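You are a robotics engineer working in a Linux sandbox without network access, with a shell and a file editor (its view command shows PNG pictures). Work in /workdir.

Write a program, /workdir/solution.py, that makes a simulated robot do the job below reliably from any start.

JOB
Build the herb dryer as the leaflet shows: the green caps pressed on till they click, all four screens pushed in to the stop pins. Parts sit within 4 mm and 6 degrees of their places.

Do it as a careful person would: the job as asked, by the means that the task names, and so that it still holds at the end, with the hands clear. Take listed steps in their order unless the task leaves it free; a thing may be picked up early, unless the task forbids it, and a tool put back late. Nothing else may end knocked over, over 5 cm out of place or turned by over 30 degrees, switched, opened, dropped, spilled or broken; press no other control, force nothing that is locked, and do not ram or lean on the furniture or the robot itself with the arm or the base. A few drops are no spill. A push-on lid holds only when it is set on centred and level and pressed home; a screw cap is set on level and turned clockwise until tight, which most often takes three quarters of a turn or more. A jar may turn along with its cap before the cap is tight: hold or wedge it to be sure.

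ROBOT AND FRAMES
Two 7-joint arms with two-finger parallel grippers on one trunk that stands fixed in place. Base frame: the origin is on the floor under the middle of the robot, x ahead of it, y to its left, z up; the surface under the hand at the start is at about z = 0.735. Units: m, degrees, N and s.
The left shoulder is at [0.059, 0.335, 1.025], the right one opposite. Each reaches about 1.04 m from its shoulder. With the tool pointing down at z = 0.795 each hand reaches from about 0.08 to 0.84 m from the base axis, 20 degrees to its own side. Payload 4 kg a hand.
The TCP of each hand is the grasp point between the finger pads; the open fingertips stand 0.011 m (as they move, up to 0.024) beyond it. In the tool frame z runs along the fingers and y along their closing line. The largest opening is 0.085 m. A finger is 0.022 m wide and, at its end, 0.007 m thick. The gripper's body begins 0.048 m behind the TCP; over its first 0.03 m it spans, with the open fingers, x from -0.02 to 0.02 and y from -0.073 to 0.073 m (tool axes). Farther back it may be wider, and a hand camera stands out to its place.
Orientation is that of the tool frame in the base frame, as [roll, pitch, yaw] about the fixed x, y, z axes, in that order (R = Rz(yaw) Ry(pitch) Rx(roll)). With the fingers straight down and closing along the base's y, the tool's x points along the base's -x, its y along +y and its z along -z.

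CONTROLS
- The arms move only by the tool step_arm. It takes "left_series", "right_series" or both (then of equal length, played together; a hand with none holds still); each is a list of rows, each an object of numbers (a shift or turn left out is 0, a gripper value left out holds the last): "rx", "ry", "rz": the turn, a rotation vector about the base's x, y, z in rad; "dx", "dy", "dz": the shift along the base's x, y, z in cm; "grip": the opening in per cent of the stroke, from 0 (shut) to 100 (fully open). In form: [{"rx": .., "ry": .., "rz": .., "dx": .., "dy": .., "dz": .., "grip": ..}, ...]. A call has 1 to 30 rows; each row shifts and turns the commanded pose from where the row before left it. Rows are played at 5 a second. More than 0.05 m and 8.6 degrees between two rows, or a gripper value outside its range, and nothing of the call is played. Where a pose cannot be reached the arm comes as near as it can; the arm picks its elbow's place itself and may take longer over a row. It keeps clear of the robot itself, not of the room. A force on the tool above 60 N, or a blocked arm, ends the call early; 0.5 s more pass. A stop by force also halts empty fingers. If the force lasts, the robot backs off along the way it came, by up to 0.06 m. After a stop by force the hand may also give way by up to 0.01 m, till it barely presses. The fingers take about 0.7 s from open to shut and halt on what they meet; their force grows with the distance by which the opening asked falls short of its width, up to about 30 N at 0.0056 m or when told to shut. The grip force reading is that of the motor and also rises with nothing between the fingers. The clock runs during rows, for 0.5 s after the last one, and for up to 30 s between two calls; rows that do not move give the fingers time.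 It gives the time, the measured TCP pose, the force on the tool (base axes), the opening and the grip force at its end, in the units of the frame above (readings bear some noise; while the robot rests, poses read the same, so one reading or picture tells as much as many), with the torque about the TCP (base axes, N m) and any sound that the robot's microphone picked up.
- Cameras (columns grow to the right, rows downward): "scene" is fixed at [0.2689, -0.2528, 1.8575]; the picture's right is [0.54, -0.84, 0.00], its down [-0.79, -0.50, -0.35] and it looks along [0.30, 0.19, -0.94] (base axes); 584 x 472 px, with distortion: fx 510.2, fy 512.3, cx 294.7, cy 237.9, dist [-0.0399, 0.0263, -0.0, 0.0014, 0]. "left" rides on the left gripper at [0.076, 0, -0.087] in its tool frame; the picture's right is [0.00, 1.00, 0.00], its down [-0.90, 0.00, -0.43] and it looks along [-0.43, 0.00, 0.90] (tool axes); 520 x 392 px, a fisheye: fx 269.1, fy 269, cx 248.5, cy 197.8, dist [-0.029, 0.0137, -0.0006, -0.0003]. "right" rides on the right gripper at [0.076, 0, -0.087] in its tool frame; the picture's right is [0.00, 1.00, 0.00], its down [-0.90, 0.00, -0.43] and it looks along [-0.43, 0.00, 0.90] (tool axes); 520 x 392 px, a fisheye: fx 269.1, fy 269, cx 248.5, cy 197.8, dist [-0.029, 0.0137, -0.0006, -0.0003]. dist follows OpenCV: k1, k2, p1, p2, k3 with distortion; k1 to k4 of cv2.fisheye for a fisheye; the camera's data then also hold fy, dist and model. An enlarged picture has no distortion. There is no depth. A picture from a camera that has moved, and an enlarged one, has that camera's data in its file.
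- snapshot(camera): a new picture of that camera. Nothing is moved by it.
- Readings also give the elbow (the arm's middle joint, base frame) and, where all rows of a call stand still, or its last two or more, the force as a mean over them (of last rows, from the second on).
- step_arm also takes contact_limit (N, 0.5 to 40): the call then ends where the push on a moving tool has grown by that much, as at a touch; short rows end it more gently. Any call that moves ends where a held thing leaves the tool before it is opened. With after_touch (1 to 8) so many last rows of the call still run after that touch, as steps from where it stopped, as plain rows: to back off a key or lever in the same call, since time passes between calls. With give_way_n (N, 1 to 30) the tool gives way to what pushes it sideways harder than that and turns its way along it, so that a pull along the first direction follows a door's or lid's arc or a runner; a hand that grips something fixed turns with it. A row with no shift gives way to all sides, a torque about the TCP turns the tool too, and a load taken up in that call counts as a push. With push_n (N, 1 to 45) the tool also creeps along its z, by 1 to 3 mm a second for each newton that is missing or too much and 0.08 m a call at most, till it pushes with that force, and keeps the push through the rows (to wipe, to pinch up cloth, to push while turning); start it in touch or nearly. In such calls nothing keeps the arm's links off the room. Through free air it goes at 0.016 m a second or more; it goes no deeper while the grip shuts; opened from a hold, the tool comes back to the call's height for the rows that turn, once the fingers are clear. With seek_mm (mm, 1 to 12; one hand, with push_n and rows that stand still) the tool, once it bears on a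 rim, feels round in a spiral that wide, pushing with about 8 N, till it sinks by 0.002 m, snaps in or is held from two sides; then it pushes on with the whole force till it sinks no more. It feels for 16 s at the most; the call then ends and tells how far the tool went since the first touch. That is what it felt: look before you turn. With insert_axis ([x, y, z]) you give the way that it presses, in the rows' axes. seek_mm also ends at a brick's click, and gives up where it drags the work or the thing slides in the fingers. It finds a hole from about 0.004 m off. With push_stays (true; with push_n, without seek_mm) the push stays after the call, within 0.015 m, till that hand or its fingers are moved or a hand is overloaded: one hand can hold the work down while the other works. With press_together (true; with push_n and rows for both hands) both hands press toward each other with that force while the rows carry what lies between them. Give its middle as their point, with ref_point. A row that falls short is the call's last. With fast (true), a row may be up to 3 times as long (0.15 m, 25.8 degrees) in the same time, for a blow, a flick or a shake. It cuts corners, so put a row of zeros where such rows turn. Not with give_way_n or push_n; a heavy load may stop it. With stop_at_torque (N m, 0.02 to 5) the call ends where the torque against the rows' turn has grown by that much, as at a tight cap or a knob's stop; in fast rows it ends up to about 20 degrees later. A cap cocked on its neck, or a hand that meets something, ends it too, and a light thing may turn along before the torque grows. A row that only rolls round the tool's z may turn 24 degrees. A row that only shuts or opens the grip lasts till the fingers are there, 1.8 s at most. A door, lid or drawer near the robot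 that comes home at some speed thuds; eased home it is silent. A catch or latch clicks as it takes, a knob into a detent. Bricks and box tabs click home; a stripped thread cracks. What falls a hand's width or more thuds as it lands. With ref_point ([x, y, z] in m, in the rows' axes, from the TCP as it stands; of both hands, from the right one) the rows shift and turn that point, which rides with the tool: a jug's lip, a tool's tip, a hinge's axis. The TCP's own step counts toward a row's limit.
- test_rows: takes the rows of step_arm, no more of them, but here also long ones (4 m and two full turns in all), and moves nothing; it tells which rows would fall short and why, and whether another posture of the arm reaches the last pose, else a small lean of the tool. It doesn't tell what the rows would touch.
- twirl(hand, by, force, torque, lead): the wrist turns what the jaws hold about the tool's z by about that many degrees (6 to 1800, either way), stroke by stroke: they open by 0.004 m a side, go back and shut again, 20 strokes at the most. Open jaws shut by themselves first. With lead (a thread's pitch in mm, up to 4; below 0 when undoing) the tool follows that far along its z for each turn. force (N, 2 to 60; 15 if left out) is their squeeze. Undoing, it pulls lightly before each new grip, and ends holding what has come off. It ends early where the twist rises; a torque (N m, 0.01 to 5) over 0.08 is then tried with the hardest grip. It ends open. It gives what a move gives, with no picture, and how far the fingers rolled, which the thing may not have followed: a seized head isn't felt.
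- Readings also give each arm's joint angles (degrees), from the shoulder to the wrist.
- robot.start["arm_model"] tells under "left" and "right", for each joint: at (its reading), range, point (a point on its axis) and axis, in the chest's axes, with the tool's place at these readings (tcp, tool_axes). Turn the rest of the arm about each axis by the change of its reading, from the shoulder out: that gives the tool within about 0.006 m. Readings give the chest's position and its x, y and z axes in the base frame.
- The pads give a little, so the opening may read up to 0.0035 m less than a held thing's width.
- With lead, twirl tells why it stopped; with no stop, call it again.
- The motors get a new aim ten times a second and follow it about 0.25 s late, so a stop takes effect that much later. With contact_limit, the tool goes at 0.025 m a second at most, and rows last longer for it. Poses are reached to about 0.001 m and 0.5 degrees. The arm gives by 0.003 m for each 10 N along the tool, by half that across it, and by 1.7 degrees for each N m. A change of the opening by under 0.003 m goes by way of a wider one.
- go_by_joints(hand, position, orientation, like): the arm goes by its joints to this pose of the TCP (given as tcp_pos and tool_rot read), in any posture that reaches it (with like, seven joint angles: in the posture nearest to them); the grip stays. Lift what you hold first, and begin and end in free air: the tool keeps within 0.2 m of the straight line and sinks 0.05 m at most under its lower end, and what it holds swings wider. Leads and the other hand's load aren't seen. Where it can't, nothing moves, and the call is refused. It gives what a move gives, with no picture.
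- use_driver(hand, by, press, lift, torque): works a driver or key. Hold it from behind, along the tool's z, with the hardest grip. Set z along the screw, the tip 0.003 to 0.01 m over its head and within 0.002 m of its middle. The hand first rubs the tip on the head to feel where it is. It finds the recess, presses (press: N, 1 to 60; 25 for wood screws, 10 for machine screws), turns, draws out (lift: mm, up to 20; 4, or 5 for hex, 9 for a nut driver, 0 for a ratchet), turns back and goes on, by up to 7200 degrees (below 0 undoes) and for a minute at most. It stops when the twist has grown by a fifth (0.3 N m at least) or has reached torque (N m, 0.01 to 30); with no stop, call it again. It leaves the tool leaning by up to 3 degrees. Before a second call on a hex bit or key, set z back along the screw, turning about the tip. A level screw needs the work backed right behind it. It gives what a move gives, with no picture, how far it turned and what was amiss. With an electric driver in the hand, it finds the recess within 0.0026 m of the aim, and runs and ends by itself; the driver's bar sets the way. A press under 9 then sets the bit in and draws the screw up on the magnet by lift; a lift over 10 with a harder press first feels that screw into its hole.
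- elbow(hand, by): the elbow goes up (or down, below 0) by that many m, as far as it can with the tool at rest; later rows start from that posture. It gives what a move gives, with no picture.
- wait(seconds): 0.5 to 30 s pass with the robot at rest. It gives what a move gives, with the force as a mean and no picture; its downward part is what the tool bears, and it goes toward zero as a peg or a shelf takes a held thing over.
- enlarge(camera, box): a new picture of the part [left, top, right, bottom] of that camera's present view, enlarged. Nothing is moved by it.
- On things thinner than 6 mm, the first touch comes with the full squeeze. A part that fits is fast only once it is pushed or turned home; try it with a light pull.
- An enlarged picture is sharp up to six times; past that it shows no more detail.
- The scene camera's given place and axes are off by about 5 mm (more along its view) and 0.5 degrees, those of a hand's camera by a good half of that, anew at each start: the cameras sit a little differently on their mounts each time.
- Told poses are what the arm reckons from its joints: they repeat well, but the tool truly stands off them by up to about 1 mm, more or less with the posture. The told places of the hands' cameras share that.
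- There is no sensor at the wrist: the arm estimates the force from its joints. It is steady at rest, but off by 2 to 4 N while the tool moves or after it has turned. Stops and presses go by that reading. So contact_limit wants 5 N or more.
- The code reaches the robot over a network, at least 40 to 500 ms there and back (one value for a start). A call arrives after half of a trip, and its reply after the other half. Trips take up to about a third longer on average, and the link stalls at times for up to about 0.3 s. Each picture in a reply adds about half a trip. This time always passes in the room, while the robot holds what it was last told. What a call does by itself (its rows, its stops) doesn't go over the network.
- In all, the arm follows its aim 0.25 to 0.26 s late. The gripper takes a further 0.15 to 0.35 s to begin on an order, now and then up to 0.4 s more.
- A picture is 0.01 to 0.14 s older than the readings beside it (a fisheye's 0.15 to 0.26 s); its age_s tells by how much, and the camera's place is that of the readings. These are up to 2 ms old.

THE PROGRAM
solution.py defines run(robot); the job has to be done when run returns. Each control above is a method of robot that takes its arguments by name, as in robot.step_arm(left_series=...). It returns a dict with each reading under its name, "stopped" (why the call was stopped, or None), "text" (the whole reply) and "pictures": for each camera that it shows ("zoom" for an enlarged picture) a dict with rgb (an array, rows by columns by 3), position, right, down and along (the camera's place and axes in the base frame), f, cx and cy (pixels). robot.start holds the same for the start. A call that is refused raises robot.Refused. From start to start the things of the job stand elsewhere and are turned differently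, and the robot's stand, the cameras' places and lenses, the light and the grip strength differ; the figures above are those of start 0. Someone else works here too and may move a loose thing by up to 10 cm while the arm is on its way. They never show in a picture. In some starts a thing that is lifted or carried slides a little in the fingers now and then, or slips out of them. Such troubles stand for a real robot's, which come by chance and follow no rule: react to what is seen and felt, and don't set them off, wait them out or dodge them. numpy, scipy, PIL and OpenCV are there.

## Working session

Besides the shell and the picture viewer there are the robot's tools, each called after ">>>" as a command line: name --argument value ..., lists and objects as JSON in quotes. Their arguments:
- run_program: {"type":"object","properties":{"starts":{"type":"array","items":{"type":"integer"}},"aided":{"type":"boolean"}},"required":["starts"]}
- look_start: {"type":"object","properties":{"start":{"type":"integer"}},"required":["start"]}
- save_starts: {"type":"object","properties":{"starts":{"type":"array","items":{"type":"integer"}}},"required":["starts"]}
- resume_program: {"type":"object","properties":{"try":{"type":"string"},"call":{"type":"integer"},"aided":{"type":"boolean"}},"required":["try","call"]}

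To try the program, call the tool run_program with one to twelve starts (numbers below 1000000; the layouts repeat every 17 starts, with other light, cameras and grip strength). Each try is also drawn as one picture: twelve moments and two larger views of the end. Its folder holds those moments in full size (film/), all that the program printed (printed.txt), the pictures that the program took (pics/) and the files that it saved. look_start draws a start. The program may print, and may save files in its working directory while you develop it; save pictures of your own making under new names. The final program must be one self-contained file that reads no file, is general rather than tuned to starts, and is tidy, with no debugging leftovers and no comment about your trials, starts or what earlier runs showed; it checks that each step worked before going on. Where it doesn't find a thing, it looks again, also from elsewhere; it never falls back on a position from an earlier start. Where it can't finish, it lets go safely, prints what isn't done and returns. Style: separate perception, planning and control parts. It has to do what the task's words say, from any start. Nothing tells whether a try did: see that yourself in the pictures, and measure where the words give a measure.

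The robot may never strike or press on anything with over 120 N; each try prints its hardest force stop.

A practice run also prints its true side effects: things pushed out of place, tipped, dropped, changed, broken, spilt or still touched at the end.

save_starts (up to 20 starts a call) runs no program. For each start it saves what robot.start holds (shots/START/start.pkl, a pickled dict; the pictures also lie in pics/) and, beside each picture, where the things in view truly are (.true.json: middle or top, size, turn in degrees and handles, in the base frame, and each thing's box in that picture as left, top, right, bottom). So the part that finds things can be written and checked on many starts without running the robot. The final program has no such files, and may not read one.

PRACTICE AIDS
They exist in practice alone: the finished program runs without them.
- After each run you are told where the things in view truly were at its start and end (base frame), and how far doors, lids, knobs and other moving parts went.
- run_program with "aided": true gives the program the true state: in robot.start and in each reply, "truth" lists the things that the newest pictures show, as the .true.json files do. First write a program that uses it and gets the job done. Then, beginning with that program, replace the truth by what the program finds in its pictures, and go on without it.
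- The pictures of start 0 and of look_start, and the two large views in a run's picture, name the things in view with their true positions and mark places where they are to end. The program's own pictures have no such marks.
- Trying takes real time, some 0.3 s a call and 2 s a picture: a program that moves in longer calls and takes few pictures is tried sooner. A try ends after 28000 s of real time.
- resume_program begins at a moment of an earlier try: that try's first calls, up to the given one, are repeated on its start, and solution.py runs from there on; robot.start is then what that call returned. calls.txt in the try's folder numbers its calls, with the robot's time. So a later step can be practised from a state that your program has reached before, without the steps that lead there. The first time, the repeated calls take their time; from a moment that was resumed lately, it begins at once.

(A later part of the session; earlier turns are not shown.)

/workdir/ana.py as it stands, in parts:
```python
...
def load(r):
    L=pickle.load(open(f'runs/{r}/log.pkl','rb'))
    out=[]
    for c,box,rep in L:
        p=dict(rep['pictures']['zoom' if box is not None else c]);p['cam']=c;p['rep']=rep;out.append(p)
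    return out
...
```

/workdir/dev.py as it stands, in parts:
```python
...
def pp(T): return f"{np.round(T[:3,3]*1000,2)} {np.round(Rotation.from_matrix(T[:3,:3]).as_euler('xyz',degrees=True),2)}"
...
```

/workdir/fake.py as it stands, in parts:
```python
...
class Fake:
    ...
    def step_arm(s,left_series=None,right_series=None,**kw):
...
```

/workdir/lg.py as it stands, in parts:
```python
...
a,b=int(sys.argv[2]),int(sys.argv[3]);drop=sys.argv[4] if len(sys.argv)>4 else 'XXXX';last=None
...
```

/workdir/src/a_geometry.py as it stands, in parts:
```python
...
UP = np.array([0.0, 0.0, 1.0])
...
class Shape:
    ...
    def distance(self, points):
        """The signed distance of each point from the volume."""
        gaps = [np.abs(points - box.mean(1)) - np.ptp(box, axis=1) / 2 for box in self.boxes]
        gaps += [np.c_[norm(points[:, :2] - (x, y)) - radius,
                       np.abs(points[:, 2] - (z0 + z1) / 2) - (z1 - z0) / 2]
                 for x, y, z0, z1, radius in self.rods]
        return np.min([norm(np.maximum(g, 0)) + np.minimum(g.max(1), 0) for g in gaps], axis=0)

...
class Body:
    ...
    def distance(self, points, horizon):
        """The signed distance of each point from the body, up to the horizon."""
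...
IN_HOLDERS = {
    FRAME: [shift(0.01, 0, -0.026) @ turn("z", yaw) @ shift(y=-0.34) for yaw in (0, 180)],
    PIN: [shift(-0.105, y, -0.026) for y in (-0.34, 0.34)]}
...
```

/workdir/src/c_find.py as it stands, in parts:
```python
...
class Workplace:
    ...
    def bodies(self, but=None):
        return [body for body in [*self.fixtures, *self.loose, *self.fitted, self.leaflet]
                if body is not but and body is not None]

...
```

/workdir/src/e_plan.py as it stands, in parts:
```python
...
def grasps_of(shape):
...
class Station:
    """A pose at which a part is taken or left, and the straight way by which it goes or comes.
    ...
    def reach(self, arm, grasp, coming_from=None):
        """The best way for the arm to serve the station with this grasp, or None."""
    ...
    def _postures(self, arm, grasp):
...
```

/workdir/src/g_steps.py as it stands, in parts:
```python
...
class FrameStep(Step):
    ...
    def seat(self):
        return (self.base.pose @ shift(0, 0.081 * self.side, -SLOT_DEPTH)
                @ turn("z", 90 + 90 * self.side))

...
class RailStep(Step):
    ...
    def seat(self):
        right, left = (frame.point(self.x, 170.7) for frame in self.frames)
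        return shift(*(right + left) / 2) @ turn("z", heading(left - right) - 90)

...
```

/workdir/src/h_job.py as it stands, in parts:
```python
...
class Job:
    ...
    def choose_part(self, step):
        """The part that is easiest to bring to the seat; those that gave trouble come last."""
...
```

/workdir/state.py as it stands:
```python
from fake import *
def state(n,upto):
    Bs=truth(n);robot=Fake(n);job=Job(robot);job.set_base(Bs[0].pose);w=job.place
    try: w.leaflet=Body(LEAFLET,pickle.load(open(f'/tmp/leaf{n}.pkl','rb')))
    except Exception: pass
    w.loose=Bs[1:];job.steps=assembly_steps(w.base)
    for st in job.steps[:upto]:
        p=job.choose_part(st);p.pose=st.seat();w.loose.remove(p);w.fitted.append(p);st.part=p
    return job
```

```bash
cd /workdir && python3 lg.py 010_start2 0 48 'truth| J ' | cut -c1-200 | head -24; grep -h "CALIBRATE ->" runs/0*/log.txt | cut -c1-140
```

```text
0 #1 base s0.83 (658.2 10.0 759.9)(-0.5 1.1 -1.2) d(-8.1 -8.1 -10.1)(-0.5 1.1 -1.2)
0 #2 base s0.79 (654.5 19.5 773.7)(-2.0 2.0 -178.5) d(-11.0 1.9 3.8)(2.0 -2.0 1.5)
0 CALIBRATE 
1 r J (450.9 -293.4 1118.9) F(-6 3 0) gap85.2
2 r J (300.1 -430.0 1079.8) F(-7 5 0) gap85.2
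3 l J (522.7 155.7 1004.8) F(1 0 0) gap85.2
4 l J (621.4 65.8 934.6) F(0 -2 -2) gap85.2
7 l J (602.6 120.1 901.0) F(-1 -2 -1) gap85.2
10 l J (670.2 13.8 924.4) F(0 -2 -1) gap85.2
11 l J (647.4 -36.2 918.9) F(1 -2 0) gap85.2
12 l J (534.1 -38.2 892.3) F(0 -2 1) gap85.2
15 l J (581.5 -35.8 947.7) F(0 -1 4) gap85.2
16 l J (598.3 -39.0 930.6) F(2 0 6) gap85.2
18 #3 base s0.95 (670.6 15.7 765.9)(-0.2 0 -0.5) d(12.4 5.6 6.1)(-0.2 0 0.7)
18 #4 base s0.97 (669.7 12.4 767.1)(0.1 -0.4 -0.2) d(11.6 2.4 7.2)(0.1 -0.4 0.9)
18 #5 base s0.78 (654.1 14.7 767.9)(0.5 -1.1 -0.1) d(-3.8 4.8 8.0)(0.5 -1.1 1.1)
18 #6 base s0.90 (670.9 17.5 766.7)(-0.2 0.1 -0.4) d(12.7 7.4 6.8)(-0.2 0.1 0.7)
18 CALIBRATE -left mount (0 -0.9 -3.8)(-0.3 0 -0.3) base (669.8 15.1 769.6)(0 0 -0.1)
18 CALIBRATE 
19 l J (751.7 -1.9 1235.7) F(1 -1 4) gap85.2
20 l J (726.3 24.5 1510.3) F(0 -1 3) gap85.2
21 l J (654.5 113.0 1389.5) F(-1 -2 0) gap85.2
22 l J (522.2 272.3 1199.1) F(0 -2 -2) gap85.2
23 l J (299.9 450.3 1079.4) F(0 -1 -2) gap85.2
[14 38s] CALIBRATE -> right mount (0.9 2.9 2.3)(0.4 -0.1 0.1) base (619.6 -83.6 769.3)(0.0 0.0 -0.1)
[28 74s] CALIBRATE -> left mount (-1.9 1.2 -0.9)(-0.1 0.2 0.1) base (621.9 -83.8 769.7)(0.0 0.0 0.2)
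[14 36s] CALIBRATE -> right mount (-2.1 -0.3 3.2)(-0.0 0.1 0.1) base (571.4 -83.8 769.4)(0.0 0.0 0.2)
[29 71s] CALIBRATE -> left mount (-1.1 -0.1 1.7)(-0.3 0.5 -0.1) base (570.9 -85.1 769.6)(0.0 0.0 0.3)
[13 32s] CALIBRATE -> right mount (-0.3 -0.4 -1.8)(-0.1 -0.1 -0.1) base (519.7 16.1 769.6)(0.0 0.0 0.1)
[28 62s] CALIBRATE -> left mount (-1.6 1.9 -5.6)(0.3 0.5 -0.2) base (521.5 17.2 769.2)(0.0 0.0 0.4)
[17 45s] CALIBRATE -> left mount (-1.4 1.5 -0.9)(0.0 0.0 0.2) base (621.9 -83.7 769.5)(0.0 0.0 0.1)
[34 84s] CALIBRATE -> right mount (0.8 2.3 2.4)(0.3 -0.1 0.0) base (619.6 -83.7 769.1)(0.0 0.0 -0.0)
[15 31s] CALIBRATE -> left mount (1.3 -5.9 -1.7)(-0.1 0.0 -0.1) base (570.7 16.0 768.6)(0.0 0.0 -0.1)
[29 60s] CALIBRATE -> right mount (0.5 -0.9 -5.0)(0.1 -0.2 -0.3) base (570.4 14.7 769.7)(0.0 0.0 -0.1)
[13 28s] CALIBRATE -> left mount (-1.4 0.3 -5.0)(0.1 0.4 -0.0) base (521.6 16.7 768.0)(0.0 0.0 0.1)
[30 63s] CALIBRATE -> right mount (-0.2 -1.5 -1.6)(-0.2 -0.1 -0.3) base (519.9 17.0 768.6)(0.0 0.0 0.3)
[18 39s] CALIBRATE -> left mount (-1.6 1.7 -0.7)(0.0 0.1 0.2) base (621.8 -83.8 769.8)(0.0 0.0 0.2)
[38 82s] CALIBRATE -> right mount (0.9 2.7 2.6)(0.4 -0.1 0.1) base (619.6 -83.4 769.0)(0.0 0.0 -0.1)
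[18 37s] CALIBRATE -> left mount (-0.0 -0.9 -3.8)(-0.3 0.0 -0.3) base (669.8 15.1 769.6)(0.0 0.0 -0.1)
[42 91s] CALIBRATE -> right mount (7.7 -1.8 18.8)(0.5 -0.2 -0.1) base (666.8 13.7 756.5)(0.0 0.0 -0.1)
[18 36s] CALIBRATE -> left mount (-1.0 1.4 -4.7)(0.2 0.3 -0.1) base (521.5 17.0 768.7)(0.0 0.0 0.2)
[35 70s] CALIBRATE -> right mount (-0.5 -1.2 -0.9)(-0.1 -0.1 -0.3) base (519.4 16.8 768.7)(0.0 0.0 0.2)
[17 38s] CALIBRATE -> left mount (1.3 1.0 4.9)(0.1 -0.2 0.1) base (520.9 -134.6 769.5)(0.0 0.0 0.1)
[35 77s] CALIBRATE -> right mount (-0.5 2.5 1.7)(-0.3 0.1 0.1) base (520.0 -134.1 770.4)(0.0 0.0 -0.2)
```

```bash
cd /workdir && cat > t10.py <<'E'
from state import *
n,k=int(sys.argv[1]),int(sys.argv[2])
job=state(n,k);st=job.steps[k];P=job.planner
parts=[p for p in job.place.loose if p.shape is st.shape]
part=parts[int(sys.argv[4])] if len(sys.argv)>4 else job.choose_part(st)
print(pp(part.pose),'near',[(b.shape.name,round(float(b.distance(part.surface,0.05).min()*1000))) for b in job.place.bodies(part) if b.distance(part.surface,0.05).min()<0.04])
goal=Station(P,part,st.seat(),st.way);src=Station(P,part,part.pose,UP*(0.07 if part.shape in IN_HOLDERS else 0.045))
for g in grasps_of(part.shape):
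    o=[]
    for arm in job.arms:
        a=src.reach(arm,g);b=goal.reach(arm,g)
        j,c=goal._postures(arm,g)
        o+=[a and round(float(a.cost),1),b and round(float(b.cost),1),int(np.isfinite(c.min(1,initial=np.inf)).sum())]
    if o[1] or o[4] if sys.argv[3]=='g' else o[0] or o[3]: print(pp(g.pose),g.area,g.sight,o)
E
python3 t10.py 0 0 s 1 | head -12;  python3 t10.py 0 0 g 1 | head -12; python3 lg.py 010_start2 24 43 'truth| J ' | cut -c1-200 | head; cat rep.py
```

```text
[631.  256.7 744. ] [ -1.28   0.   180.  ] near [('work board', 0), ('table', 9), ('holders', 0), ('screen', 37), ('green cap', 18)]
[ -3.66   0.   163.67] [180.  15. 180.] 473 0.5 [2.4, None, 0, None, 0.3, 1]
[ -4.57   0.   167.05] [180.  15. 180.] 448 0.5 [2.6, None, 0, None, 0.3, 1]
[ -5.14   0.   169.17] [180.  15. 180.] 410 0.5 [2.8, None, 0, None, 0.3, 1]
[ -5.78   0.   171.59] [180.  15. 180.] 357 0.5 [3.0, None, 0, None, 0.3, 1]
[ -6.51   0.   174.29] [180.  15. 180.] 299 0.5 [3.2, None, 0, None, 0.3, 1]
[ -3.66  -0.   163.67] [180. -15.   0.] 473 0.0 [2.8, None, 0, None, 0.3, 1]
[ -4.57  -0.   167.05] [180. -15.   0.] 448 0.0 [3.1, None, 0, None, 0.3, 1]
[ -5.14  -0.   169.17] [180. -15.   0.] 410 0.0 [3.2, None, 0, None, 0.3, 1]
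[ -5.78  -0.   171.59] [180. -15.   0.] 357 0.0 [3.4, None, 0, None, 0.3, 1]
[ -0.     0.   164.15] [180.   0. 180.] 462 0.5 [0.3, None, 0, None, 0.6, 1]
[ -0.     0.   167.65] [180.   0. 180.] 441 0.5 [0.3, None, 0, None, 0.6, 1]
[631.  256.7 744. ] [ -1.28   0.   180.  ] near [('work board', 0), ('table', 9), ('holders', 0), ('screen', 37), ('green cap', 18)]
[ -7.07   0.   162.25] [180.  30. 180.] 512 0.5 [None, 1.7, 1, None, 0.7, 1]
[ -8.82   0.   165.28] [180.  30. 180.] 476 0.5 [None, 1.7, 1, None, 0.7, 1]
[ -9.92   0.   167.19] [180.  30. 180.] 443 0.5 [None, 1.7, 1, None, 0.7, 1]
[-11.17   0.   169.35] [180.  30. 180.] 395 0.5 [None, 1.7, 1, None, 0.7, 1]
[-12.57   0.   171.78] [180.  30. 180.] 336 0.5 [None, 1.7, 1, None, 0.7, 1]
[-14.22   0.   174.64] [180.  30. 180.] 266 0.5 [None, 1.7, 1, None, 0.7, 1]
[ -7.07   0.   162.25] [180. -30.   0.] 512 0.0 [None, 1.7, 1, None, 0.7, 1]
[ -8.82   0.   165.28] [180. -30.   0.] 476 0.0 [None, 1.7, 1, None, 0.7, 1]
[ -9.92   0.   167.19] [180. -30.   0.] 443 0.0 [None, 1.7, 1, None, 0.7, 1]
[-11.17   0.   169.35] [180. -30.   0.] 395 0.0 [None, 1.7, 1, None, 0.7, 1]
[-12.57   0.   171.78] [180. -30.   0.] 336 0.0 [None, 1.7, 1, None, 0.7, 1]
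24 r J (484.3 -258.4 1083.3) F(-8 4 1) gap85.2
25 r J (612.3 -69.0 923.4) F(-7 4 2) gap85.2
28 r J (600.4 43.5 935.6) F(-5 2 0) gap85.2
31 r J (612.2 -34.4 916.9) F(-9 6 0) gap85.2
32 r J (660.7 -90.3 917.8) F(-9 4 2) gap85.2
35 r J (624.3 -13.3 959.9) F(-8 4 1) gap85.2
36 r J (578.5 -72.9 907.9) F(-5 3 1) gap85.2
38 #7 base s0.99 (667.4 14.3 772.6)(-0.4 0 0) d(9.2 4.1 12.8)(-0.4 0 1.1)
38 #8 base s0.62 (652.5 13.3 774.6)(0.1 0.1 0) d(-5.7 3.2 14.8)(0.1 0.1 1.2)
38 #9 base s0.44 (652.5 14.9 751.8)(1.3 -0.9 -0.4) d(-5.4 5.2 -8.0)(1.3 -0.9 0.8)
"""python3 rep.py RUN fitids... -> /tmp/o.png overlays"""
from dev import *
import sys,dev
SH={v.name:v for v in list(vars(dev).values()) if isinstance(v,Shape)}
@functools.lru_cache(None)
def fits(run):
    out={};f=open(f'/workdir/runs/{run}/fits.pkl','rb')
    try:
        while 1: r=pickle.load(f);out[r['id']]=r
    except (EOFError,pickle.UnpicklingError): return out
@functools.lru_cache(None)
def picmap(run):
    calls=[int(l.split()[0]) for l in open(f'/workdir/runs/{run}/calls.txt') if 'snapshot' in l or 'enlarge' in l]
    files=sorted((f for f in glob.glob(f'/workdir/runs/{run}/pics/*.png') if '/000_' not in f),key=lambda f:int(f.split('/')[-1].split('_')[0]))
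    return dict(zip(calls,files))
def picfile(run,tag): return f'/workdir/runs/{run}/pics/{tag}.png' if tag.startswith('000_') else picmap(run)[int(tag.split('_')[0])]
def views_of(run,r):
    V=[]
    for tag,meta,pose,hp,gap,bt in r['views']:
        rgb=cv2.imread(picfile(run,tag))[...,::-1]
        v=View(dict(meta,rgb=rgb),pose,Body(gripper(abs(gap)),hp),bt);v.tag=tag;V.append(v)
    return V
def case(run,i):
    r=fits(run)[i];return r,Body(SH[r['shape']],r['out']),views_of(run,r),[Body(SH[n],p) for n,p in r['others']]
def tiles(run,i,size=500,body=None,plain=False,pad=1.15):
    r,b,V,O=case(run,i);b=body or b;out=[]
    for v in V:
        if v.sees(b.surface,O).mean()<0.1: continue
        px=np.clip(v.project(b.surface),0,v.size);c=(px.min(0)+px.max(0))/2;h=np.ptp(px,axis=0).max()/2*pad+8
        s=size/(2*h);im=draw(v,[] if plain else [b],O,s=s)
        im=cv2.warpAffine(im,np.c_[np.eye(2),size/2-c*s],(size,size))
        cv2.putText(im,f"#{i} {v.tag} s{r['support']:.2f}",(4,16),0,0.5,(0,255,255),1);out.append(im)
    return out
if __name__=='__main__':
    T=[t for i in sys.argv[2:] for t in tiles(sys.argv[1],int(i))]
    mont(T,'/tmp/o.png',min(len(T),3 if len(T)!=4 else 2))
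```

```bash
cd /workdir && python3 lg.py 010_start6 316 366 '#' | cut -c1-170; python3 lg.py 010_start6 478 487 '#' | cut -c1-170
```

```text
316 T cap (313 130 753) -179.0 1
316 r rows1(0 0 0) grip0 (311.9 129.2 769.5) F(0 1 -1) gap18.6
318 T cap (313 130 798) 180.0 1
318 r rows8(0 -0.1 45.0) (311.7 129.6 814.1) F(0 0 -1) gap18.6
319 T cap (313 130 798) -180.0 1
321 T cap (456 56 1040) 150.0 12
321 r J (452.2 53.3 1055.7) F(0 0 0) gap18.6
322 T cap (570 -64 972) 121.0 1
322 r J (569.0 -63.8 988.3) F(0 0 -2) gap18.6
322 INSERT 
322 POST_WATCHER 
323 T cap (570 -64 973) 121.0 1
323 l J (507.7 548.5 1153.1) F(-2 -1 -2) gap36.1
324 l J (644.9 377.5 1075.3) F(1 0 -2) gap36.1
325 l J (490.4 166.6 1029.0) F(1 0 -4) gap36.1
325 POST_WATCHER -2 angle 47
325 PASS_GATE 
329 LINE_UP 
329 LINE_UP -(0.3 0.2 0) (-0.3 -0.2 0)
330 T cap (568 -65 951) 121.0 1
330 r rows6(-0.5 -0.4 -21.0) L7.0 (567.1 -64.4 967.5) F(-1 -1 0) gap18.6
331 T cap (569 -65 943) 121.0 1
331 r rows9(0.1 0 -8.1) L7.0 (567.9 -64.5 959.3) F(1 1 0) gap18.6
332 T cap (569 -65 944) 121.0 1
336 T cap (569 -65 942) 121.0 1
336 r rows1(-0.1 0.2 -1.3) L7.0 (567.7 -64.3 958.5) F(-1 -2 0) gap18.6
337 T rail (568 17 923) -90.0 0
337 T cap (569 -64 938) 121.0 1
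337 r rows8(-0.1 0 -7.1) L7.0 (568.1 -63.9 954.2) F(1 1 6) gap18.6
338 T cap (569 -65 938) 121.0 1
338 r rows1(0.5 0.2 3.0) (568.0 -64.2 954.3) F(2 2 2) gap18.6
339 T cap (569 -65 938) 121.0 0
339 r rows1(0 0 0) grip41 (567.9 -64.2 954.1) F(0 1 1) gap35.7
340 r rows5(-0.7 0.2 44.9) (567.5 -64.4 999.6) F(1 0 1) gap35.7
344 MEASURE_ENTERED 
344 LINE_UP 
344 LINE_UP -(0.1 0.1 0) (-0.1 0 -0.2)
344 MEASURE_ENTERED -seen=True (569.4 -64.1 935.7)(-0.1 -1.2 -59.9) ENTERED seated=True off(0.5 -0.1 -0.7)(-1.1 -0.5 0)
344 PRESS_HOME 
345 l J (651.7 377.4 1074.2) F(0 0 -4) gap36.1
346 l J (516.2 547.2 1154.1) F(1 -2 -2) gap36.1
347 l J (299.8 457.0 1080.1) F(-2 0 -1) gap36.1
348 r J (569.6 -59.0 1000.5) F(2 2 1) gap35.7
349 r rows1(0 0 0) grip0 (569.6 -59.1 1001.1) F(3 2 -1) gap0.0
350 r rows6(-1.1 -0.1 -27.0) (568.6 -59.6 974.4) F(2 2 0) gap0.0
351 T rail (569 17 923) -91.0 0
351 T cap (568 -64 938) 120.0 0
351 r rows17(-0.1 0 -25.2) L22 (569.5 -58.7 972.7) F(0 0 2) gap0.0 TOUCH13
352 T rail (569 16 923) -91.0 0
352 T rail (472 15 923) -90.0 0
352 T cap (568 -65 938) 120.0 0
352 r rows1(-1.1 -1.1 1.0) (567.3 -60.8 973.1) F(0 1 0) gap0.0
353 T frame (521 93 846) -90.0 0
353 T rail (570 18 923) -90.0 0
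353 T frame (521 -59 846) 90.0 0
353 T rail (473 17 923) -90.0 0
353 T cap (569 -63 938) 120.0 0
353 r rows26(0.2 0.3 -37.9) L35 (569.9 -57.7 972.9) F(0 -1 3) gap0.0 TOUCH20
354 T rail (569 17 923) -90.0 0
354 T rail (473 16 923) -90.0 0
354 T cap (569 -64 938) 120.0 0
354 r rows3(-1.5 -2.1 27.8) (568.7 -60.6 999.8) F(1 -1 0) gap0.0
354 INSPECT 
355 r J (564.2 -104.8 1009.6) F(2 2 -1) gap0.0
356 r J (567.2 -155.9 991.1) F(3 2 -1) gap0.0
359 r J (541.0 -141.2 999.5) F(0 -2 1) gap0.0
360 r J (550.7 -91.7 1038.3) F(1 -3 0) gap0.0
363 r J (700.6 -173.7 1059.5) F(-4 -2 2) gap0.0
364 r J (553.1 -147.5 1002.5) F(-3 -3 2) gap0.0
366 MEASURE_ENTERED 
366 LINE_UP 
366 LINE_UP -(0.3 -0.8 -0.7) (-0.4 0.4 -0.3) (-0.2 -0.1 -0.8)
366 MEASURE_ENTERED -seen=True (568.2 -63.5 935.8)(1.0 -0.2 -60.2) ENTERED seated=True off(-0.8 0.1 -0.6)(0.3 -0.9 0)
366 INSPECT -(568.2 -63.5 935.8)(1.0 -0.2 -60.2)
366 FIT_PART ===== left cap of the rear rail
366 INSPECT 
479 T cap (474 -64 942) 92.0 1
479 r rows1(0.5 -0.1 -0.7) L7.0 (474.9 -67.0 959.4) F(-1 0 1) gap18.6
480 T rail (473 16 925) -90.0 2
480 T cap (473 -64 938) 92.0 1
480 r rows8(0 0 -7.0) L7.0 (474.7 -66.4 955.4) F(0 -1 5) gap18.6 heard: snap
481 r rows1(-0.2 0.4 2.9) (474.7 -66.6 955.4) F(2 -1 1) gap18.6
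482 T rail (474 16 923) -90.0 0
482 T cap (473 -64 938) 92.0 0
482 r rows1(0 0 0) grip41 (474.5 -66.2 955.3) F(1 -1 -1) gap35.0
483 r rows5(8.7 -9.0 43.0) (483.2 -75.4 998.4) F(2 0 0) gap35.0
487 MEASURE_ENTERED 
487 LINE_UP 
487 LINE_UP -(0 0.1 0) (0 -0.1 0)
487 MEASURE_ENTERED -seen=True (473.0 -63.9 935.8)(0.2 0 135.1) ENTERED seated=True off(0.1 0.2 -0.6)(-0.1 0.2 0)
487 FIT_PART ===== left cap of the front rail
487 INSPECT 
```

```bash
cd /workdir && cat > solution.py <<'E'
import numpy as np
def run(robot):
    def go(dz,n=4,**k):
        r=robot.step_arm(right_series=[{"dz":dz/10/n}]*n,**k)
        T=[(t['name'][-5:],[round(1000*x) for x in t['centre']],t.get('tilt')) for t in r['truth'] if abs(t['centre'][1]+0.03)<0.06 and t['centre'][2]>0.8 and t['centre'][0]>0.5]
        print(dz,np.round(np.array(r['right_tcp_pos'])*1000,1),r['right_contact_force'],[x for x in r['text'].split('\n') if 'heard' in x],r['stopped'] and 'STOP',T)
        return r
    r=go(0,1)
    print([t for t in r['truth'] if t['name']=='green cap' and t['centre'][2]>0.9])
    go(3);go(4);go(4);go(-8);go(-4);go(4);go(6);go(-6)
E
```

```text
(no output)
```

>>> resume_program --try "010_start6" --call 337 --aided true

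```text
start 6: the program ran to its end; ended at 547 s after 9 calls; force stops 0; side effects: dryer knob2 is still touched; picture: runs/011_start6/film.png
truly, at the start (base frame, m): side frame middle [0.531, 0.349, 0.837], turned -90.0 degrees; top rail middle [0.401, 0.016, 0.75], turned -90.0 degrees; stop pin middle [0.417, 0.357, 0.839], turned -90.0 degrees; side frame middle [0.531, -0.317, 0.837], turned 90.0 degrees; top rail middle [0.346, 0.016, 0.75], turned -90.0 degrees; stop pin middle [0.415, -0.325, 0.839], turned -90.0 degrees; gauze screen middle [0.384, 0.231, 0.752], turned -90.0 degrees; gauze screen middle [0.384, -0.199, 0.752], turned -90.0 degrees; gauze screen middle [0.538, 0.231, 0.752], turned -90.0 degrees; gauze screen middle [0.538, -0.199, 0.752], turned -90.0 degrees; green cap middle [0.502, 0.458, 0.744], turned -127.0 degrees; green cap middle [0.362, -0.489, 0.744], turned -9.0 degrees; green cap middle [0.313, 0.129, 0.753], turned -179.0 degrees; green cap middle [0.313, -0.361, 0.753], turned 84.0 degrees; dryer base middle [0.521, 0.016, 0.757], turned -90.0 degrees; dryer work board middle [0.461, 0.016, 0.762], turned -90.0 degrees
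truly, at the end (base frame, m): side frame middle [0.521, 0.092, 0.845], turned -90.0 degrees; top rail middle [0.568, 0.017, 0.923], turned -90.0 degrees; stop pin middle [0.417, 0.357, 0.839], turned -90.0 degrees; side frame middle [0.521, -0.06, 0.845], turned 90.0 degrees; top rail middle [0.472, 0.016, 0.923], turned -90.0 degrees; stop pin middle [0.415, -0.325, 0.839], turned -90.0 degrees; gauze screen middle [0.384, 0.231, 0.752], turned -90.0 degrees; gauze screen middle [0.384, -0.199, 0.752], turned -90.0 degrees; gauze screen middle [0.538, 0.231, 0.752], turned -90.0 degrees; gauze screen middle [0.538, -0.199, 0.752], turned -90.0 degrees; green cap middle [0.502, 0.458, 0.744], turned -127.0 degrees; green cap middle [0.362, -0.489, 0.744], turned -9.0 degrees; green cap middle [0.569, -0.065, 0.938], turned 121.0 degrees; green cap middle [0.313, -0.361, 0.753], turned 83.0 degrees; dryer base middle [0.521, 0.016, 0.757], turned -90.0 degrees; dryer work board middle [0.461, 0.016, 0.762], turned -90.0 degrees
0 [568.  -64.  954.1] [1.4, 0.9, 5.8] [] None [(' rail', [568, 17, 923], 0), ('frame', [521, -60, 845], 0), ('n cap', [569, -64, 938], 1)]
[{'name': 'green cap', 'centre': [0.569, -0.064, 0.938], 'size': [0.019, 0.019, 0.018], 'yaw': 121.0, 'tilt': 1, 'foot_top_z': [0.929, 0.947]}]
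3 [568.  -64.2 954.2] [0.6, 0.3, 2.1] [] None [(' rail', [568, 17, 923], 0), ('frame', [521, -60, 845], 0), ('n cap', [569, -65, 938], 1)]
4 [567.8 -64.1 958.1] [1.0, 0.5, 1.1] [] None [(' rail', [568, 17, 923], 0), ('frame', [521, -60, 845], 0), ('n cap', [569, -65, 942], 1)]
4 [567.5 -64.4 962.2] [2.3, 2.4, 0.6] [] None [(' rail', [568, 17, 923], 0), ('frame', [521, -60, 845], 0), ('n cap', [569, -65, 946], 1)]
-8 [567.9 -64.3 954.4] [1.8, 0.4, 1.5] [] None [(' rail', [568, 17, 923], 0), ('frame', [521, -60, 845], 0), ('n cap', [569, -65, 938], 1)]
-4 [568.2 -63.4 954.1] [0.7, 0.2, 5.7] [] None [(' rail', [568, 17, 923], 0), ('frame', [521, -60, 845], 0), ('n cap', [569, -64, 938], 1)]
4 [568.  -64.2 954.3] [1.1, 1.5, 1.0] [] None [(' rail', [568, 16, 923], 0), ('frame', [521, -60, 845], 0), ('n cap', [569, -65, 938], 1)]
6 [568.  -64.4 960.5] [1.2, 0.3, 1.4] [] None [(' rail', [568, 17, 923], 0), ('frame', [521, -60, 845], 0), ('n cap', [569, -65, 944], 1)]
-6 [567.8 -64.4 954.5] [1.3, 1.2, 1.7] [] None [(' rail', [568, 17, 923], 0), ('frame', [521, -60, 845], 0), ('n cap', [569, -65, 938], 1)]
```

```bash
cd /workdir && for r in runs/00[89]* runs/010_start6; do echo $r; python3 - $r <<'E'
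import sys,re
step=None;last=None
for l in open(sys.argv[1]+'/log.txt'):
    if 'FIT_PART' in l: step=l.split('===== ')[1].strip()
    if 'truth green cap' in l and '0.93' in l: last=l.split('cap')[1].strip()
    if step and 'cap' in step and ('heard' in l or ('grip' in l and 'grip0' not in l and last)):
        print('  ',step,last,'SNAP' if 'snap' in l else '',l.split('>')[1][:75].strip());last=None
E
done
cat > solution.py <<'E'
import numpy as np
def run(robot):
    def go(dx=0,dy=0,dz=0,rx=0,ry=0,rz=0,n=4,**k):
        r=robot.step_arm(right_series=[{"dx":dx/10/n,"dy":dy/10/n,"dz":dz/10/n,"rx":np.radians(rx)/n,"ry":np.radians(ry)/n,"rz":np.radians(rz)/n}]*n,**k)
        T=[([round(1000*x) for x in t['centre']],t['yaw'],t.get('tilt')) for t in r['truth'] if t['name']=='green cap' and t['centre'][2]>0.8]
        h=[x for x in r['text'].split('\n') if 'heard' in x]
        print((dx,dy,dz,rx,ry,rz),np.round(np.array(r['right_tcp_pos'])*1000,1),r['right_contact_force'],h,r['stopped'] and 'STOP',T)
        if h: raise SystemExit
        return r
    try:
        go(dz=-3);go(dz=-3);go(dz=-3);go(n=8);go(dz=5)
        go(dx=2);go(dx=-4);go(dx=2);go(dy=2);go(dy=-4);go(dy=2)
        for i in range(4): go(rz=-20,n=8)
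    except SystemExit: pass
E
```

```text
runs/008_start0
runs/008_start10
runs/008_start6
runs/009_start0
   right cap of the rear rail (0.668, -0.166, 0.938) 27.0 0 SNAP r rows7(0.1 0.1 -6.9) contact_limit=7.0 (659.0 -180.4 946.9) F(-0 1 2) gap
   right cap of the rear rail (0.669, -0.165, 0.938) 26.0 0  r rows1(0.0 0.0 0.0) grip41 (658.7 -179.2 943.1) F(1 -1 -0) gap35.7
   left cap of the rear rail (0.669, -0.003, 0.938) -161.0 0  l rows1(0.0 0.0 0.0) grip41 (665.4 1.3 955.6) F(-1 1 -1) gap34.8
   right cap of the front rail (0.573, -0.164, 0.938) -93.0 0 SNAP r rows8(0.1 -0.0 -7.1) contact_limit=7.0 (571.9 -163.6 956.4) F(-2 -2 4) g
   right cap of the front rail (0.573, -0.165, 0.938) -87.0 0  r rows1(0.0 0.0 0.0) grip41 (571.9 -163.1 952.4) F(1 0 1) gap35.7
   left cap of the front rail (0.573, -0.164, 0.938) -87.0 0  l rows1(0.0 0.0 0.0) grip41 (574.5 -5.5 953.3) F(0 0 0) gap34.8
runs/009_start12
   right cap of the rear rail (0.619, -0.065, 0.938) -41.0 0  r rows1(0.0 0.0 0.0) grip41 (620.5 -64.0 954.5) F(2 -0 0) gap34.7
   right cap of the rear rail (0.619, -0.065, 0.938) -40.0 0  r rows1(0.0 0.0 0.0) grip41 (614.1 -61.1 959.2) F(-0 -1 1) gap35.7
   right cap of the rear rail None  r rows1(0.0 0.0 0.0) grip41 (610.4 -60.4 957.8) F(-0 -0 1) gap35.2 heard:
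   right cap of the rear rail (0.618, -0.063, 0.938) 152.0 3 SNAP r rows21(-1.0 -0.7 -20.3) contact_limit=35 (615.3 -62.0 954.5) F(2 0 16) g
   right cap of the rear rail (0.619, -0.064, 0.938) 152.0 0  r rows1(0.0 0.0 0.0) grip41 (615.6 -61.9 954.5) F(0 1 -0) gap35.7
   left cap of the rear rail (0.619, 0.096, 0.938) 57.0 0  l rows1(0.0 0.0 0.0) grip41 (619.8 94.7 956.3) F(-0 -0 -1) gap35.7
   right cap of the front rail (0.523, -0.061, 0.938) 24.0 1 SNAP r rows12(0.0 -0.1 -11.2) contact_limit=35 (523.1 -62.5 956.4) F(-4 1 17) g
   right cap of the front rail (0.524, -0.065, 0.938) 24.0 0  r rows1(0.0 0.0 0.0) grip41 (523.4 -63.0 956.7) F(-0 2 0) gap34.7
runs/009_start6
   right cap of the rear rail (0.568, -0.065, 0.938) 119.0 0  r rows1(0.0 0.0 0.0) grip41 (567.7 -61.1 952.7) F(-2 0 1) gap35.7
   left cap of the rear rail (0.568, -0.064, 0.938) 119.0 0  l rows1(0.0 0.0 0.0) grip41 (494.0 484.6 846.9) F(-0 0 1) gap36.1
   left cap of the rear rail (0.569, -0.064, 0.938) 119.0 0  l rows1(0.0 0.0 0.0) grip41 (569.3 95.1 952.5) F(1 0 -2) gap35.7
   right cap of the front rail (0.569, 0.096, 0.938) -149.0 0  r rows1(0.0 0.0 0.0) grip41 (339.0 -280.4 814.2) F(-3 -0 0) gap35.7
   right cap of the front rail (0.474, -0.065, 0.938) 99.0 0 SNAP r rows7(-0.0 -0.0 -6.9) contact_limit=7.0 (478.2 -69.8 956.9) F(-4 -1 5) g
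   right cap of the front rail (0.474, -0.064, 0.938) 99.0 0  r rows1(0.0 0.0 0.0) grip41 (478.4 -70.4 955.8) F(1 1 -1) gap35.7
   left cap of the front rail (0.569, -0.065, 0.938) 120.0 0 SNAP r rows8(0.2 -0.2 -7.3) contact_limit=7.0 (472.8 89.0 956.2) F(-2 -1 3) gap
   left cap of the front rail (0.569, -0.065, 0.938) 119.0 0  r rows1(0.0 0.0 0.0) grip41 (472.9 90.2 953.7) F(-1 2 0) gap35.0
runs/010_start6
   right cap of the rear rail (0.569, -0.065, 0.938) 121.0 0  r rows1(0.0 0.0 0.0) grip41 (567.9 -64.2 954.1) F(-0 1 1) gap35.7
   left cap of the rear rail (0.569, -0.064, 0.938) 120.0 0  l rows1(0.0 0.0 0.0) grip41 (495.4 484.8 847.2) F(-1 -2 1) gap36.1
   left cap of the rear rail (0.569, 0.097, 0.938) 156.0 0  l rows1(0.0 0.0 0.0) grip41 (570.1 99.4 953.8) F(0 -0 -1) gap35.7
   right cap of the front rail (0.569, 0.096, 0.938) 156.0 0  r rows1(0.0 0.0 0.0) grip41 (314.8 -272.0 811.5) F(0 -3 0) gap35.0
   right cap of the front rail (0.473, -0.064, 0.938) 92.0 1 SNAP r rows8(0.0 0.0 -7.0) contact_limit=7.0 (474.7 -66.4 955.4) F(0 -1 5) gap1
   right cap of the front rail (0.473, -0.064, 0.938) 92.0 0  r rows1(0.0 0.0 0.0) grip41 (474.5 -66.2 955.3) F(1 -1 -1) gap35.0
   left cap of the front rail (0.473, 0.097, 0.938) 50.0 0 SNAP r rows7(-0.1 0.1 -6.8) contact_limit=7.0 (472.8 96.0 954.4) F(0 -0 6) gap1
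```

>>> resume_program --try "010_start6" --call 337 --aided true

```text
start 6: the program ran to its end; ended at 560 s after 15 calls; force stops 0; side effects: dryer rail0 is still touched; dryer knob2 is still touched; picture: runs/012_start6/film.png
truly, at the start (base frame, m): side frame middle [0.531, 0.349, 0.837], turned -90.0 degrees; top rail middle [0.401, 0.016, 0.75], turned -90.0 degrees; stop pin middle [0.417, 0.357, 0.839], turned -90.0 degrees; side frame middle [0.531, -0.317, 0.837], turned 90.0 degrees; top rail middle [0.346, 0.016, 0.75], turned -90.0 degrees; stop pin middle [0.415, -0.325, 0.839], turned -90.0 degrees; gauze screen middle [0.384, 0.231, 0.752], turned -90.0 degrees; gauze screen middle [0.384, -0.199, 0.752], turned -90.0 degrees; gauze screen middle [0.538, 0.231, 0.752], turned -90.0 degrees; gauze screen middle [0.538, -0.199, 0.752], turned -90.0 degrees; green cap middle [0.502, 0.458, 0.744], turned -127.0 degrees; green cap middle [0.362, -0.489, 0.744], turned -9.0 degrees; green cap middle [0.313, 0.129, 0.753], turned -179.0 degrees; green cap middle [0.313, -0.361, 0.753], turned 84.0 degrees; dryer base middle [0.521, 0.016, 0.757], turned -90.0 degrees; dryer work board middle [0.461, 0.016, 0.762], turned -90.0 degrees
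truly, at the end (base frame, m): side frame middle [0.523, 0.093, 0.847], turned -90.0 degrees; top rail middle [0.572, 0.018, 0.923], turned -92.0 degrees; stop pin middle [0.417, 0.357, 0.839], turned -90.0 degrees; side frame middle [0.521, -0.059, 0.845], turned 90.0 degrees; top rail middle [0.475, 0.017, 0.924], turned -92.0 degrees; stop pin middle [0.415, -0.325, 0.839], turned -90.0 degrees; gauze screen middle [0.384, 0.231, 0.752], turned -90.0 degrees; gauze screen middle [0.384, -0.199, 0.752], turned -90.0 degrees; gauze screen middle [0.538, 0.231, 0.752], turned -90.0 degrees; gauze screen middle [0.538, -0.199, 0.752], turned -90.0 degrees; green cap middle [0.362, -0.489, 0.744], turned -9.0 degrees; green cap middle [0.569, -0.063, 0.938], turned 41.0 degrees; green cap middle [0.313, -0.361, 0.753], turned 83.0 degrees; dryer base middle [0.521, 0.016, 0.757], turned -90.0 degrees; dryer work board middle [0.461, 0.016, 0.762], turned -90.0 degrees; dryer leaflet middle [0.794, 0.121, 0.868], turned -90.0 degrees
(0, 0, -3, 0, 0, 0) [568.  -63.6 953.9] [0.9, 2.0, 9.6] [] None [([569, -64, 938], 121.0, 0)]
(0, 0, -3, 0, 0, 0) [568.3 -63.  953.9] [-1.3, 1.1, 14.6] [] None [([569, -63, 938], 121.0, 0)]
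(0, 0, -3, 0, 0, 0) [568.4 -62.9 953.2] [0.5, 0.7, 18.7] [] None [([570, -63, 938], 121.0, 0)]
(0, 0, 0, 0, 0, 0) [568.5 -62.9 953.2] [0.9, 0.5, 18.5] [] None [([570, -63, 938], 121.0, 0)]
(0, 0, 5, 0, 0, 0) [568.6 -63.2 953.3] [1.9, 0.2, 10.3] [] None [([570, -64, 938], 121.0, 0)]
(2, 0, 0, 0, 0, 0) [569.4 -63.3 953.3] [-1.3, 0.1, 11.1] [] None [([571, -64, 938], 121.0, 0)]
(-4, 0, 0, 0, 0, 0) [568.5 -64.  953.4] [3.8, -0.3, 11.6] [] None [([570, -64, 938], 121.0, 0)]
(2, 0, 0, 0, 0, 0) [568.7 -63.8 953.4] [1.2, 0.2, 11.6] [] None [([570, -64, 938], 121.0, 0)]
(0, 2, 0, 0, 0, 0) [568.6 -62.7 953.5] [2.1, 0.1, 10.8] [] None [([570, -63, 938], 121.0, 0)]
(0, -4, 0, 0, 0, 0) [568.5 -65.3 953.3] [1.0, 1.0, 11.6] [] None [([570, -66, 938], 121.0, 0)]
(0, 2, 0, 0, 0, 0) [568.7 -63.4 953.3] [1.5, 1.3, 11.3] [] None [([570, -64, 938], 121.0, 0)]
(0, 0, 0, 0, 0, -20) [568.7 -63.4 953.4] [1.4, 1.0, 10.5] [] None [([570, -64, 938], 101.0, 0)]
(0, 0, 0, 0, 0, -20) [568.5 -63.8 953.3] [1.5, -0.1, 10.2] [] None [([569, -64, 938], 81.0, 0)]
(0, 0, 0, 0, 0, -20) [568.4 -63.1 953.3] [1.8, 0.8, 8.9] [] None [([569, -64, 938], 61.0, 0)]
(0, 0, 0, 0, 0, -20) [568.7 -62.9 953.3] [1.5, 1.5, 10.8] [] None [([569, -63, 938], 41.0, 0)]
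```

```bash
cd /workdir && cat > solution.py <<'E'
import numpy as np
def run(robot):
    def go(dx=0,dy=0,dz=0,n=6,show=False,**k):
        r=robot.step_arm(right_series=[{"dx":dx/10/n,"dy":dy/10/n,"dz":dz/10/n}]*n,**k)
        T=[[round(1000*x) for x in t['centre']] for t in r['truth'] if t['name']=='green cap' and t['centre'][2]>0.8]
        h=[x for x in r['text'].split('\n') if 'heard' in x]
        if show or h: print(r['right_contact_force'],h,r['stopped'] and 'STOP',T)
        if h: raise SystemExit
        return T[0]
    try:
        for x,y in ((473,96.5),(569,96.5),(473,-64.3)):
            c=go(dz=25);c=go(x-c[0],y-c[1],n=12);c=go(.7*(x-c[0]),.7*(y-c[1]))
            go(dz=938-c[2]+3,n=12,show=True);go(dz=-9,n=9,show=True)
    except SystemExit:
        go(dz=8,show=True);go(dz=5,show=True)
E
python3 - <<'E'
import re,json
for run,s in (('009_start0',0),('009_start12',12),('009_start6',6)):
    print(run)
    step=None
    for l in open(f'/workdir/runs/{run}/log.txt'):
        if 'FIT_PART' in l: step=l.split('===== ')[1].strip()
        if step and 'cap' in step and ('grip0' in l or 'snap' in l): print('  ',step,re.findall(r'\([^)]*\)',l)[1],'SNAP' if 'snap' in l else 'pick')
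    print([t['centre'][:2] for t in json.load(open(f'/workdir/shots/{s}/pics/000_scene.true.json'))['things'] if 'cap' in t['name']])
E
```

```text
009_start0
   right cap of the rear rail (552.9 -531.3 761.8) pick
   right cap of the rear rail (473.7 -153.6 771.2) pick
   right cap of the rear rail (659.0 -180.4 946.9) SNAP
   left cap of the rear rail (574.6 294.3 772.7) pick
   right cap of the front rail (409.0 -545.8 762.2) pick
   right cap of the front rail (571.9 -163.6 956.4) SNAP
   left cap of the front rail (703.5 355.0 762.4) pick
[[0.574, 0.289], [0.563, -0.517], [0.703, 0.354], [0.41, -0.546]]
009_start12
   right cap of the rear rail (341.5 121.9 761.7) pick
   right cap of the rear rail (604.2 -62.4 957.2) pick
   right cap of the rear rail (615.9 -64.5 959.2) pick
   right cap of the rear rail (614.4 -61.4 957.9) pick
   right cap of the rear rail (524.2 -448.6 761.8) pick
   right cap of the rear rail (615.3 -62.0 954.5) SNAP
   left cap of the rear rail (393.3 462.2 762.5) pick
   right cap of the front rail (527.8 -498.5 762.8) pick
   right cap of the front rail (523.1 -62.5 956.4) SNAP
[[0.392, 0.461], [0.524, -0.451], [0.344, 0.123], [0.529, -0.498]]
009_start6
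   right cap of the rear rail (311.8 129.5 771.2) pick
   left cap of the rear rail (502.0 459.1 761.8) pick
   right cap of the front rail (314.4 -367.9 772.0) pick
   right cap of the front rail (478.2 -69.8 956.9) SNAP
   left cap of the front rail (360.1 -492.8 761.5) pick
   left cap of the front rail (472.8 89.0 956.2) SNAP
[[0.502, 0.458], [0.362, -0.489], [0.313, 0.129], [0.313, -0.361]]
```

>>> resume_program --try "010_start6" --call 337 --aided true

```text
start 6: the program ran to its end; ended at 572 s after 15 calls; force stops 0; side effects: dryer rail1 is still touched; dryer knob2 is still touched; picture: runs/013_start6/film.png
truly, at the start (base frame, m): side frame middle [0.531, 0.349, 0.837], turned -90.0 degrees; top rail middle [0.401, 0.016, 0.75], turned -90.0 degrees; stop pin middle [0.417, 0.357, 0.839], turned -90.0 degrees; side frame middle [0.531, -0.317, 0.837], turned 90.0 degrees; top rail middle [0.346, 0.016, 0.75], turned -90.0 degrees; stop pin middle [0.415, -0.325, 0.839], turned -90.0 degrees; gauze screen middle [0.384, 0.231, 0.752], turned -90.0 degrees; gauze screen middle [0.384, -0.199, 0.752], turned -90.0 degrees; gauze screen middle [0.538, 0.231, 0.752], turned -90.0 degrees; gauze screen middle [0.538, -0.199, 0.752], turned -90.0 degrees; green cap middle [0.502, 0.458, 0.744], turned -127.0 degrees; green cap middle [0.362, -0.489, 0.744], turned -9.0 degrees; green cap middle [0.313, 0.129, 0.753], turned -179.0 degrees; green cap middle [0.313, -0.361, 0.753], turned 84.0 degrees; dryer base middle [0.521, 0.016, 0.757], turned -90.0 degrees; dryer work board middle [0.461, 0.016, 0.762], turned -90.0 degrees
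truly, at the end (base frame, m): side frame middle [0.521, 0.092, 0.845], turned -90.0 degrees; top rail middle [0.569, 0.017, 0.923], turned -90.0 degrees; stop pin middle [0.417, 0.357, 0.839], turned -90.0 degrees; side frame middle [0.521, -0.059, 0.845], turned 90.0 degrees; top rail middle [0.473, 0.016, 0.923], turned -90.0 degrees; stop pin middle [0.415, -0.325, 0.839], turned -90.0 degrees; gauze screen middle [0.384, 0.231, 0.752], turned -90.0 degrees; gauze screen middle [0.384, -0.199, 0.752], turned -90.0 degrees; gauze screen middle [0.538, 0.231, 0.752], turned -90.0 degrees; gauze screen middle [0.538, -0.199, 0.752], turned -90.0 degrees; green cap middle [0.362, -0.489, 0.744], turned -9.0 degrees; green cap middle [0.471, -0.061, 0.944], turned 126.0 degrees; green cap middle [0.313, -0.361, 0.753], turned 83.0 degrees; dryer base middle [0.521, 0.016, 0.757], turned -90.0 degrees; dryer work board middle [0.461, 0.016, 0.762], turned -90.0 degrees; dryer leaflet middle [0.794, 0.121, 0.868], turned -90.0 degrees
[-0.2, 1.1, 1.2] [] None [[472, 97, 941]]
[-0.1, 0.9, 9.3] [] None [[473, 98, 938]]
[1.0, 0.2, 8.3] [] None [[566, 103, 948]]
[0.4, 1.1, 14.9] [] None [[566, 105, 945]]
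[-4.0, 1.5, 13.8] [] None [[473, -62, 948]]
[-4.6, 1.4, 17.4] [] None [[471, -61, 944]]
```

```bash
cd /workdir && sed -i 's/((473,96.5),(569,96.5),(473,-64.3))/((472.7,-64.5),)/' solution.py
```

```text
(no output)
```

>>> resume_program --try "010_start6" --call 337 --aided true

```text
start 6: the program ran to its end; ended at 551 s after 7 calls; force stops 0; side effects: dryer knob2 is still touched; picture: runs/014_start6/film.png
truly, at the start (base frame, m): side frame middle [0.531, 0.349, 0.837], turned -90.0 degrees; top rail middle [0.401, 0.016, 0.75], turned -90.0 degrees; stop pin middle [0.417, 0.357, 0.839], turned -90.0 degrees; side frame middle [0.531, -0.317, 0.837], turned 90.0 degrees; top rail middle [0.346, 0.016, 0.75], turned -90.0 degrees; stop pin middle [0.415, -0.325, 0.839], turned -90.0 degrees; gauze screen middle [0.384, 0.231, 0.752], turned -90.0 degrees; gauze screen middle [0.384, -0.199, 0.752], turned -90.0 degrees; gauze screen middle [0.538, 0.231, 0.752], turned -90.0 degrees; gauze screen middle [0.538, -0.199, 0.752], turned -90.0 degrees; green cap middle [0.502, 0.458, 0.744], turned -127.0 degrees; green cap middle [0.362, -0.489, 0.744], turned -9.0 degrees; green cap middle [0.313, 0.129, 0.753], turned -179.0 degrees; green cap middle [0.313, -0.361, 0.753], turned 84.0 degrees; dryer base middle [0.521, 0.016, 0.757], turned -90.0 degrees; dryer work board middle [0.461, 0.016, 0.762], turned -90.0 degrees
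truly, at the end (base frame, m): side frame middle [0.521, 0.092, 0.845], turned -90.0 degrees; top rail middle [0.569, 0.016, 0.926], turned -90.0 degrees; stop pin middle [0.417, 0.357, 0.839], turned -90.0 degrees; side frame middle [0.521, -0.06, 0.851], turned 90.0 degrees; top rail middle [0.473, 0.016, 0.927], turned -90.0 degrees; stop pin middle [0.415, -0.325, 0.839], turned -90.0 degrees; gauze screen middle [0.384, 0.231, 0.752], turned -90.0 degrees; gauze screen middle [0.384, -0.199, 0.752], turned -90.0 degrees; gauze screen middle [0.538, 0.231, 0.752], turned -90.0 degrees; gauze screen middle [0.538, -0.199, 0.752], turned -90.0 degrees; green cap middle [0.362, -0.489, 0.744], turned -9.0 degrees; green cap middle [0.473, -0.065, 0.944], turned 120.0 degrees; green cap middle [0.313, -0.361, 0.753], turned 83.0 degrees; dryer base middle [0.521, 0.016, 0.757], turned -90.0 degrees; dryer work board middle [0.461, 0.016, 0.762], turned -90.0 degrees; dryer leaflet middle [0.794, 0.121, 0.868], turned -90.0 degrees
[0.1, 0.2, 2.1] [] None [[473, -65, 940]]
[-1.1, 0.4, 11.0] ['heard: snap'] None [[473, -64, 938]]
[0.6, 1.2, 0.2] [] None [[473, -65, 939]]
[1.1, 2.0, -0.7] [] None [[473, -65, 944]]
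```

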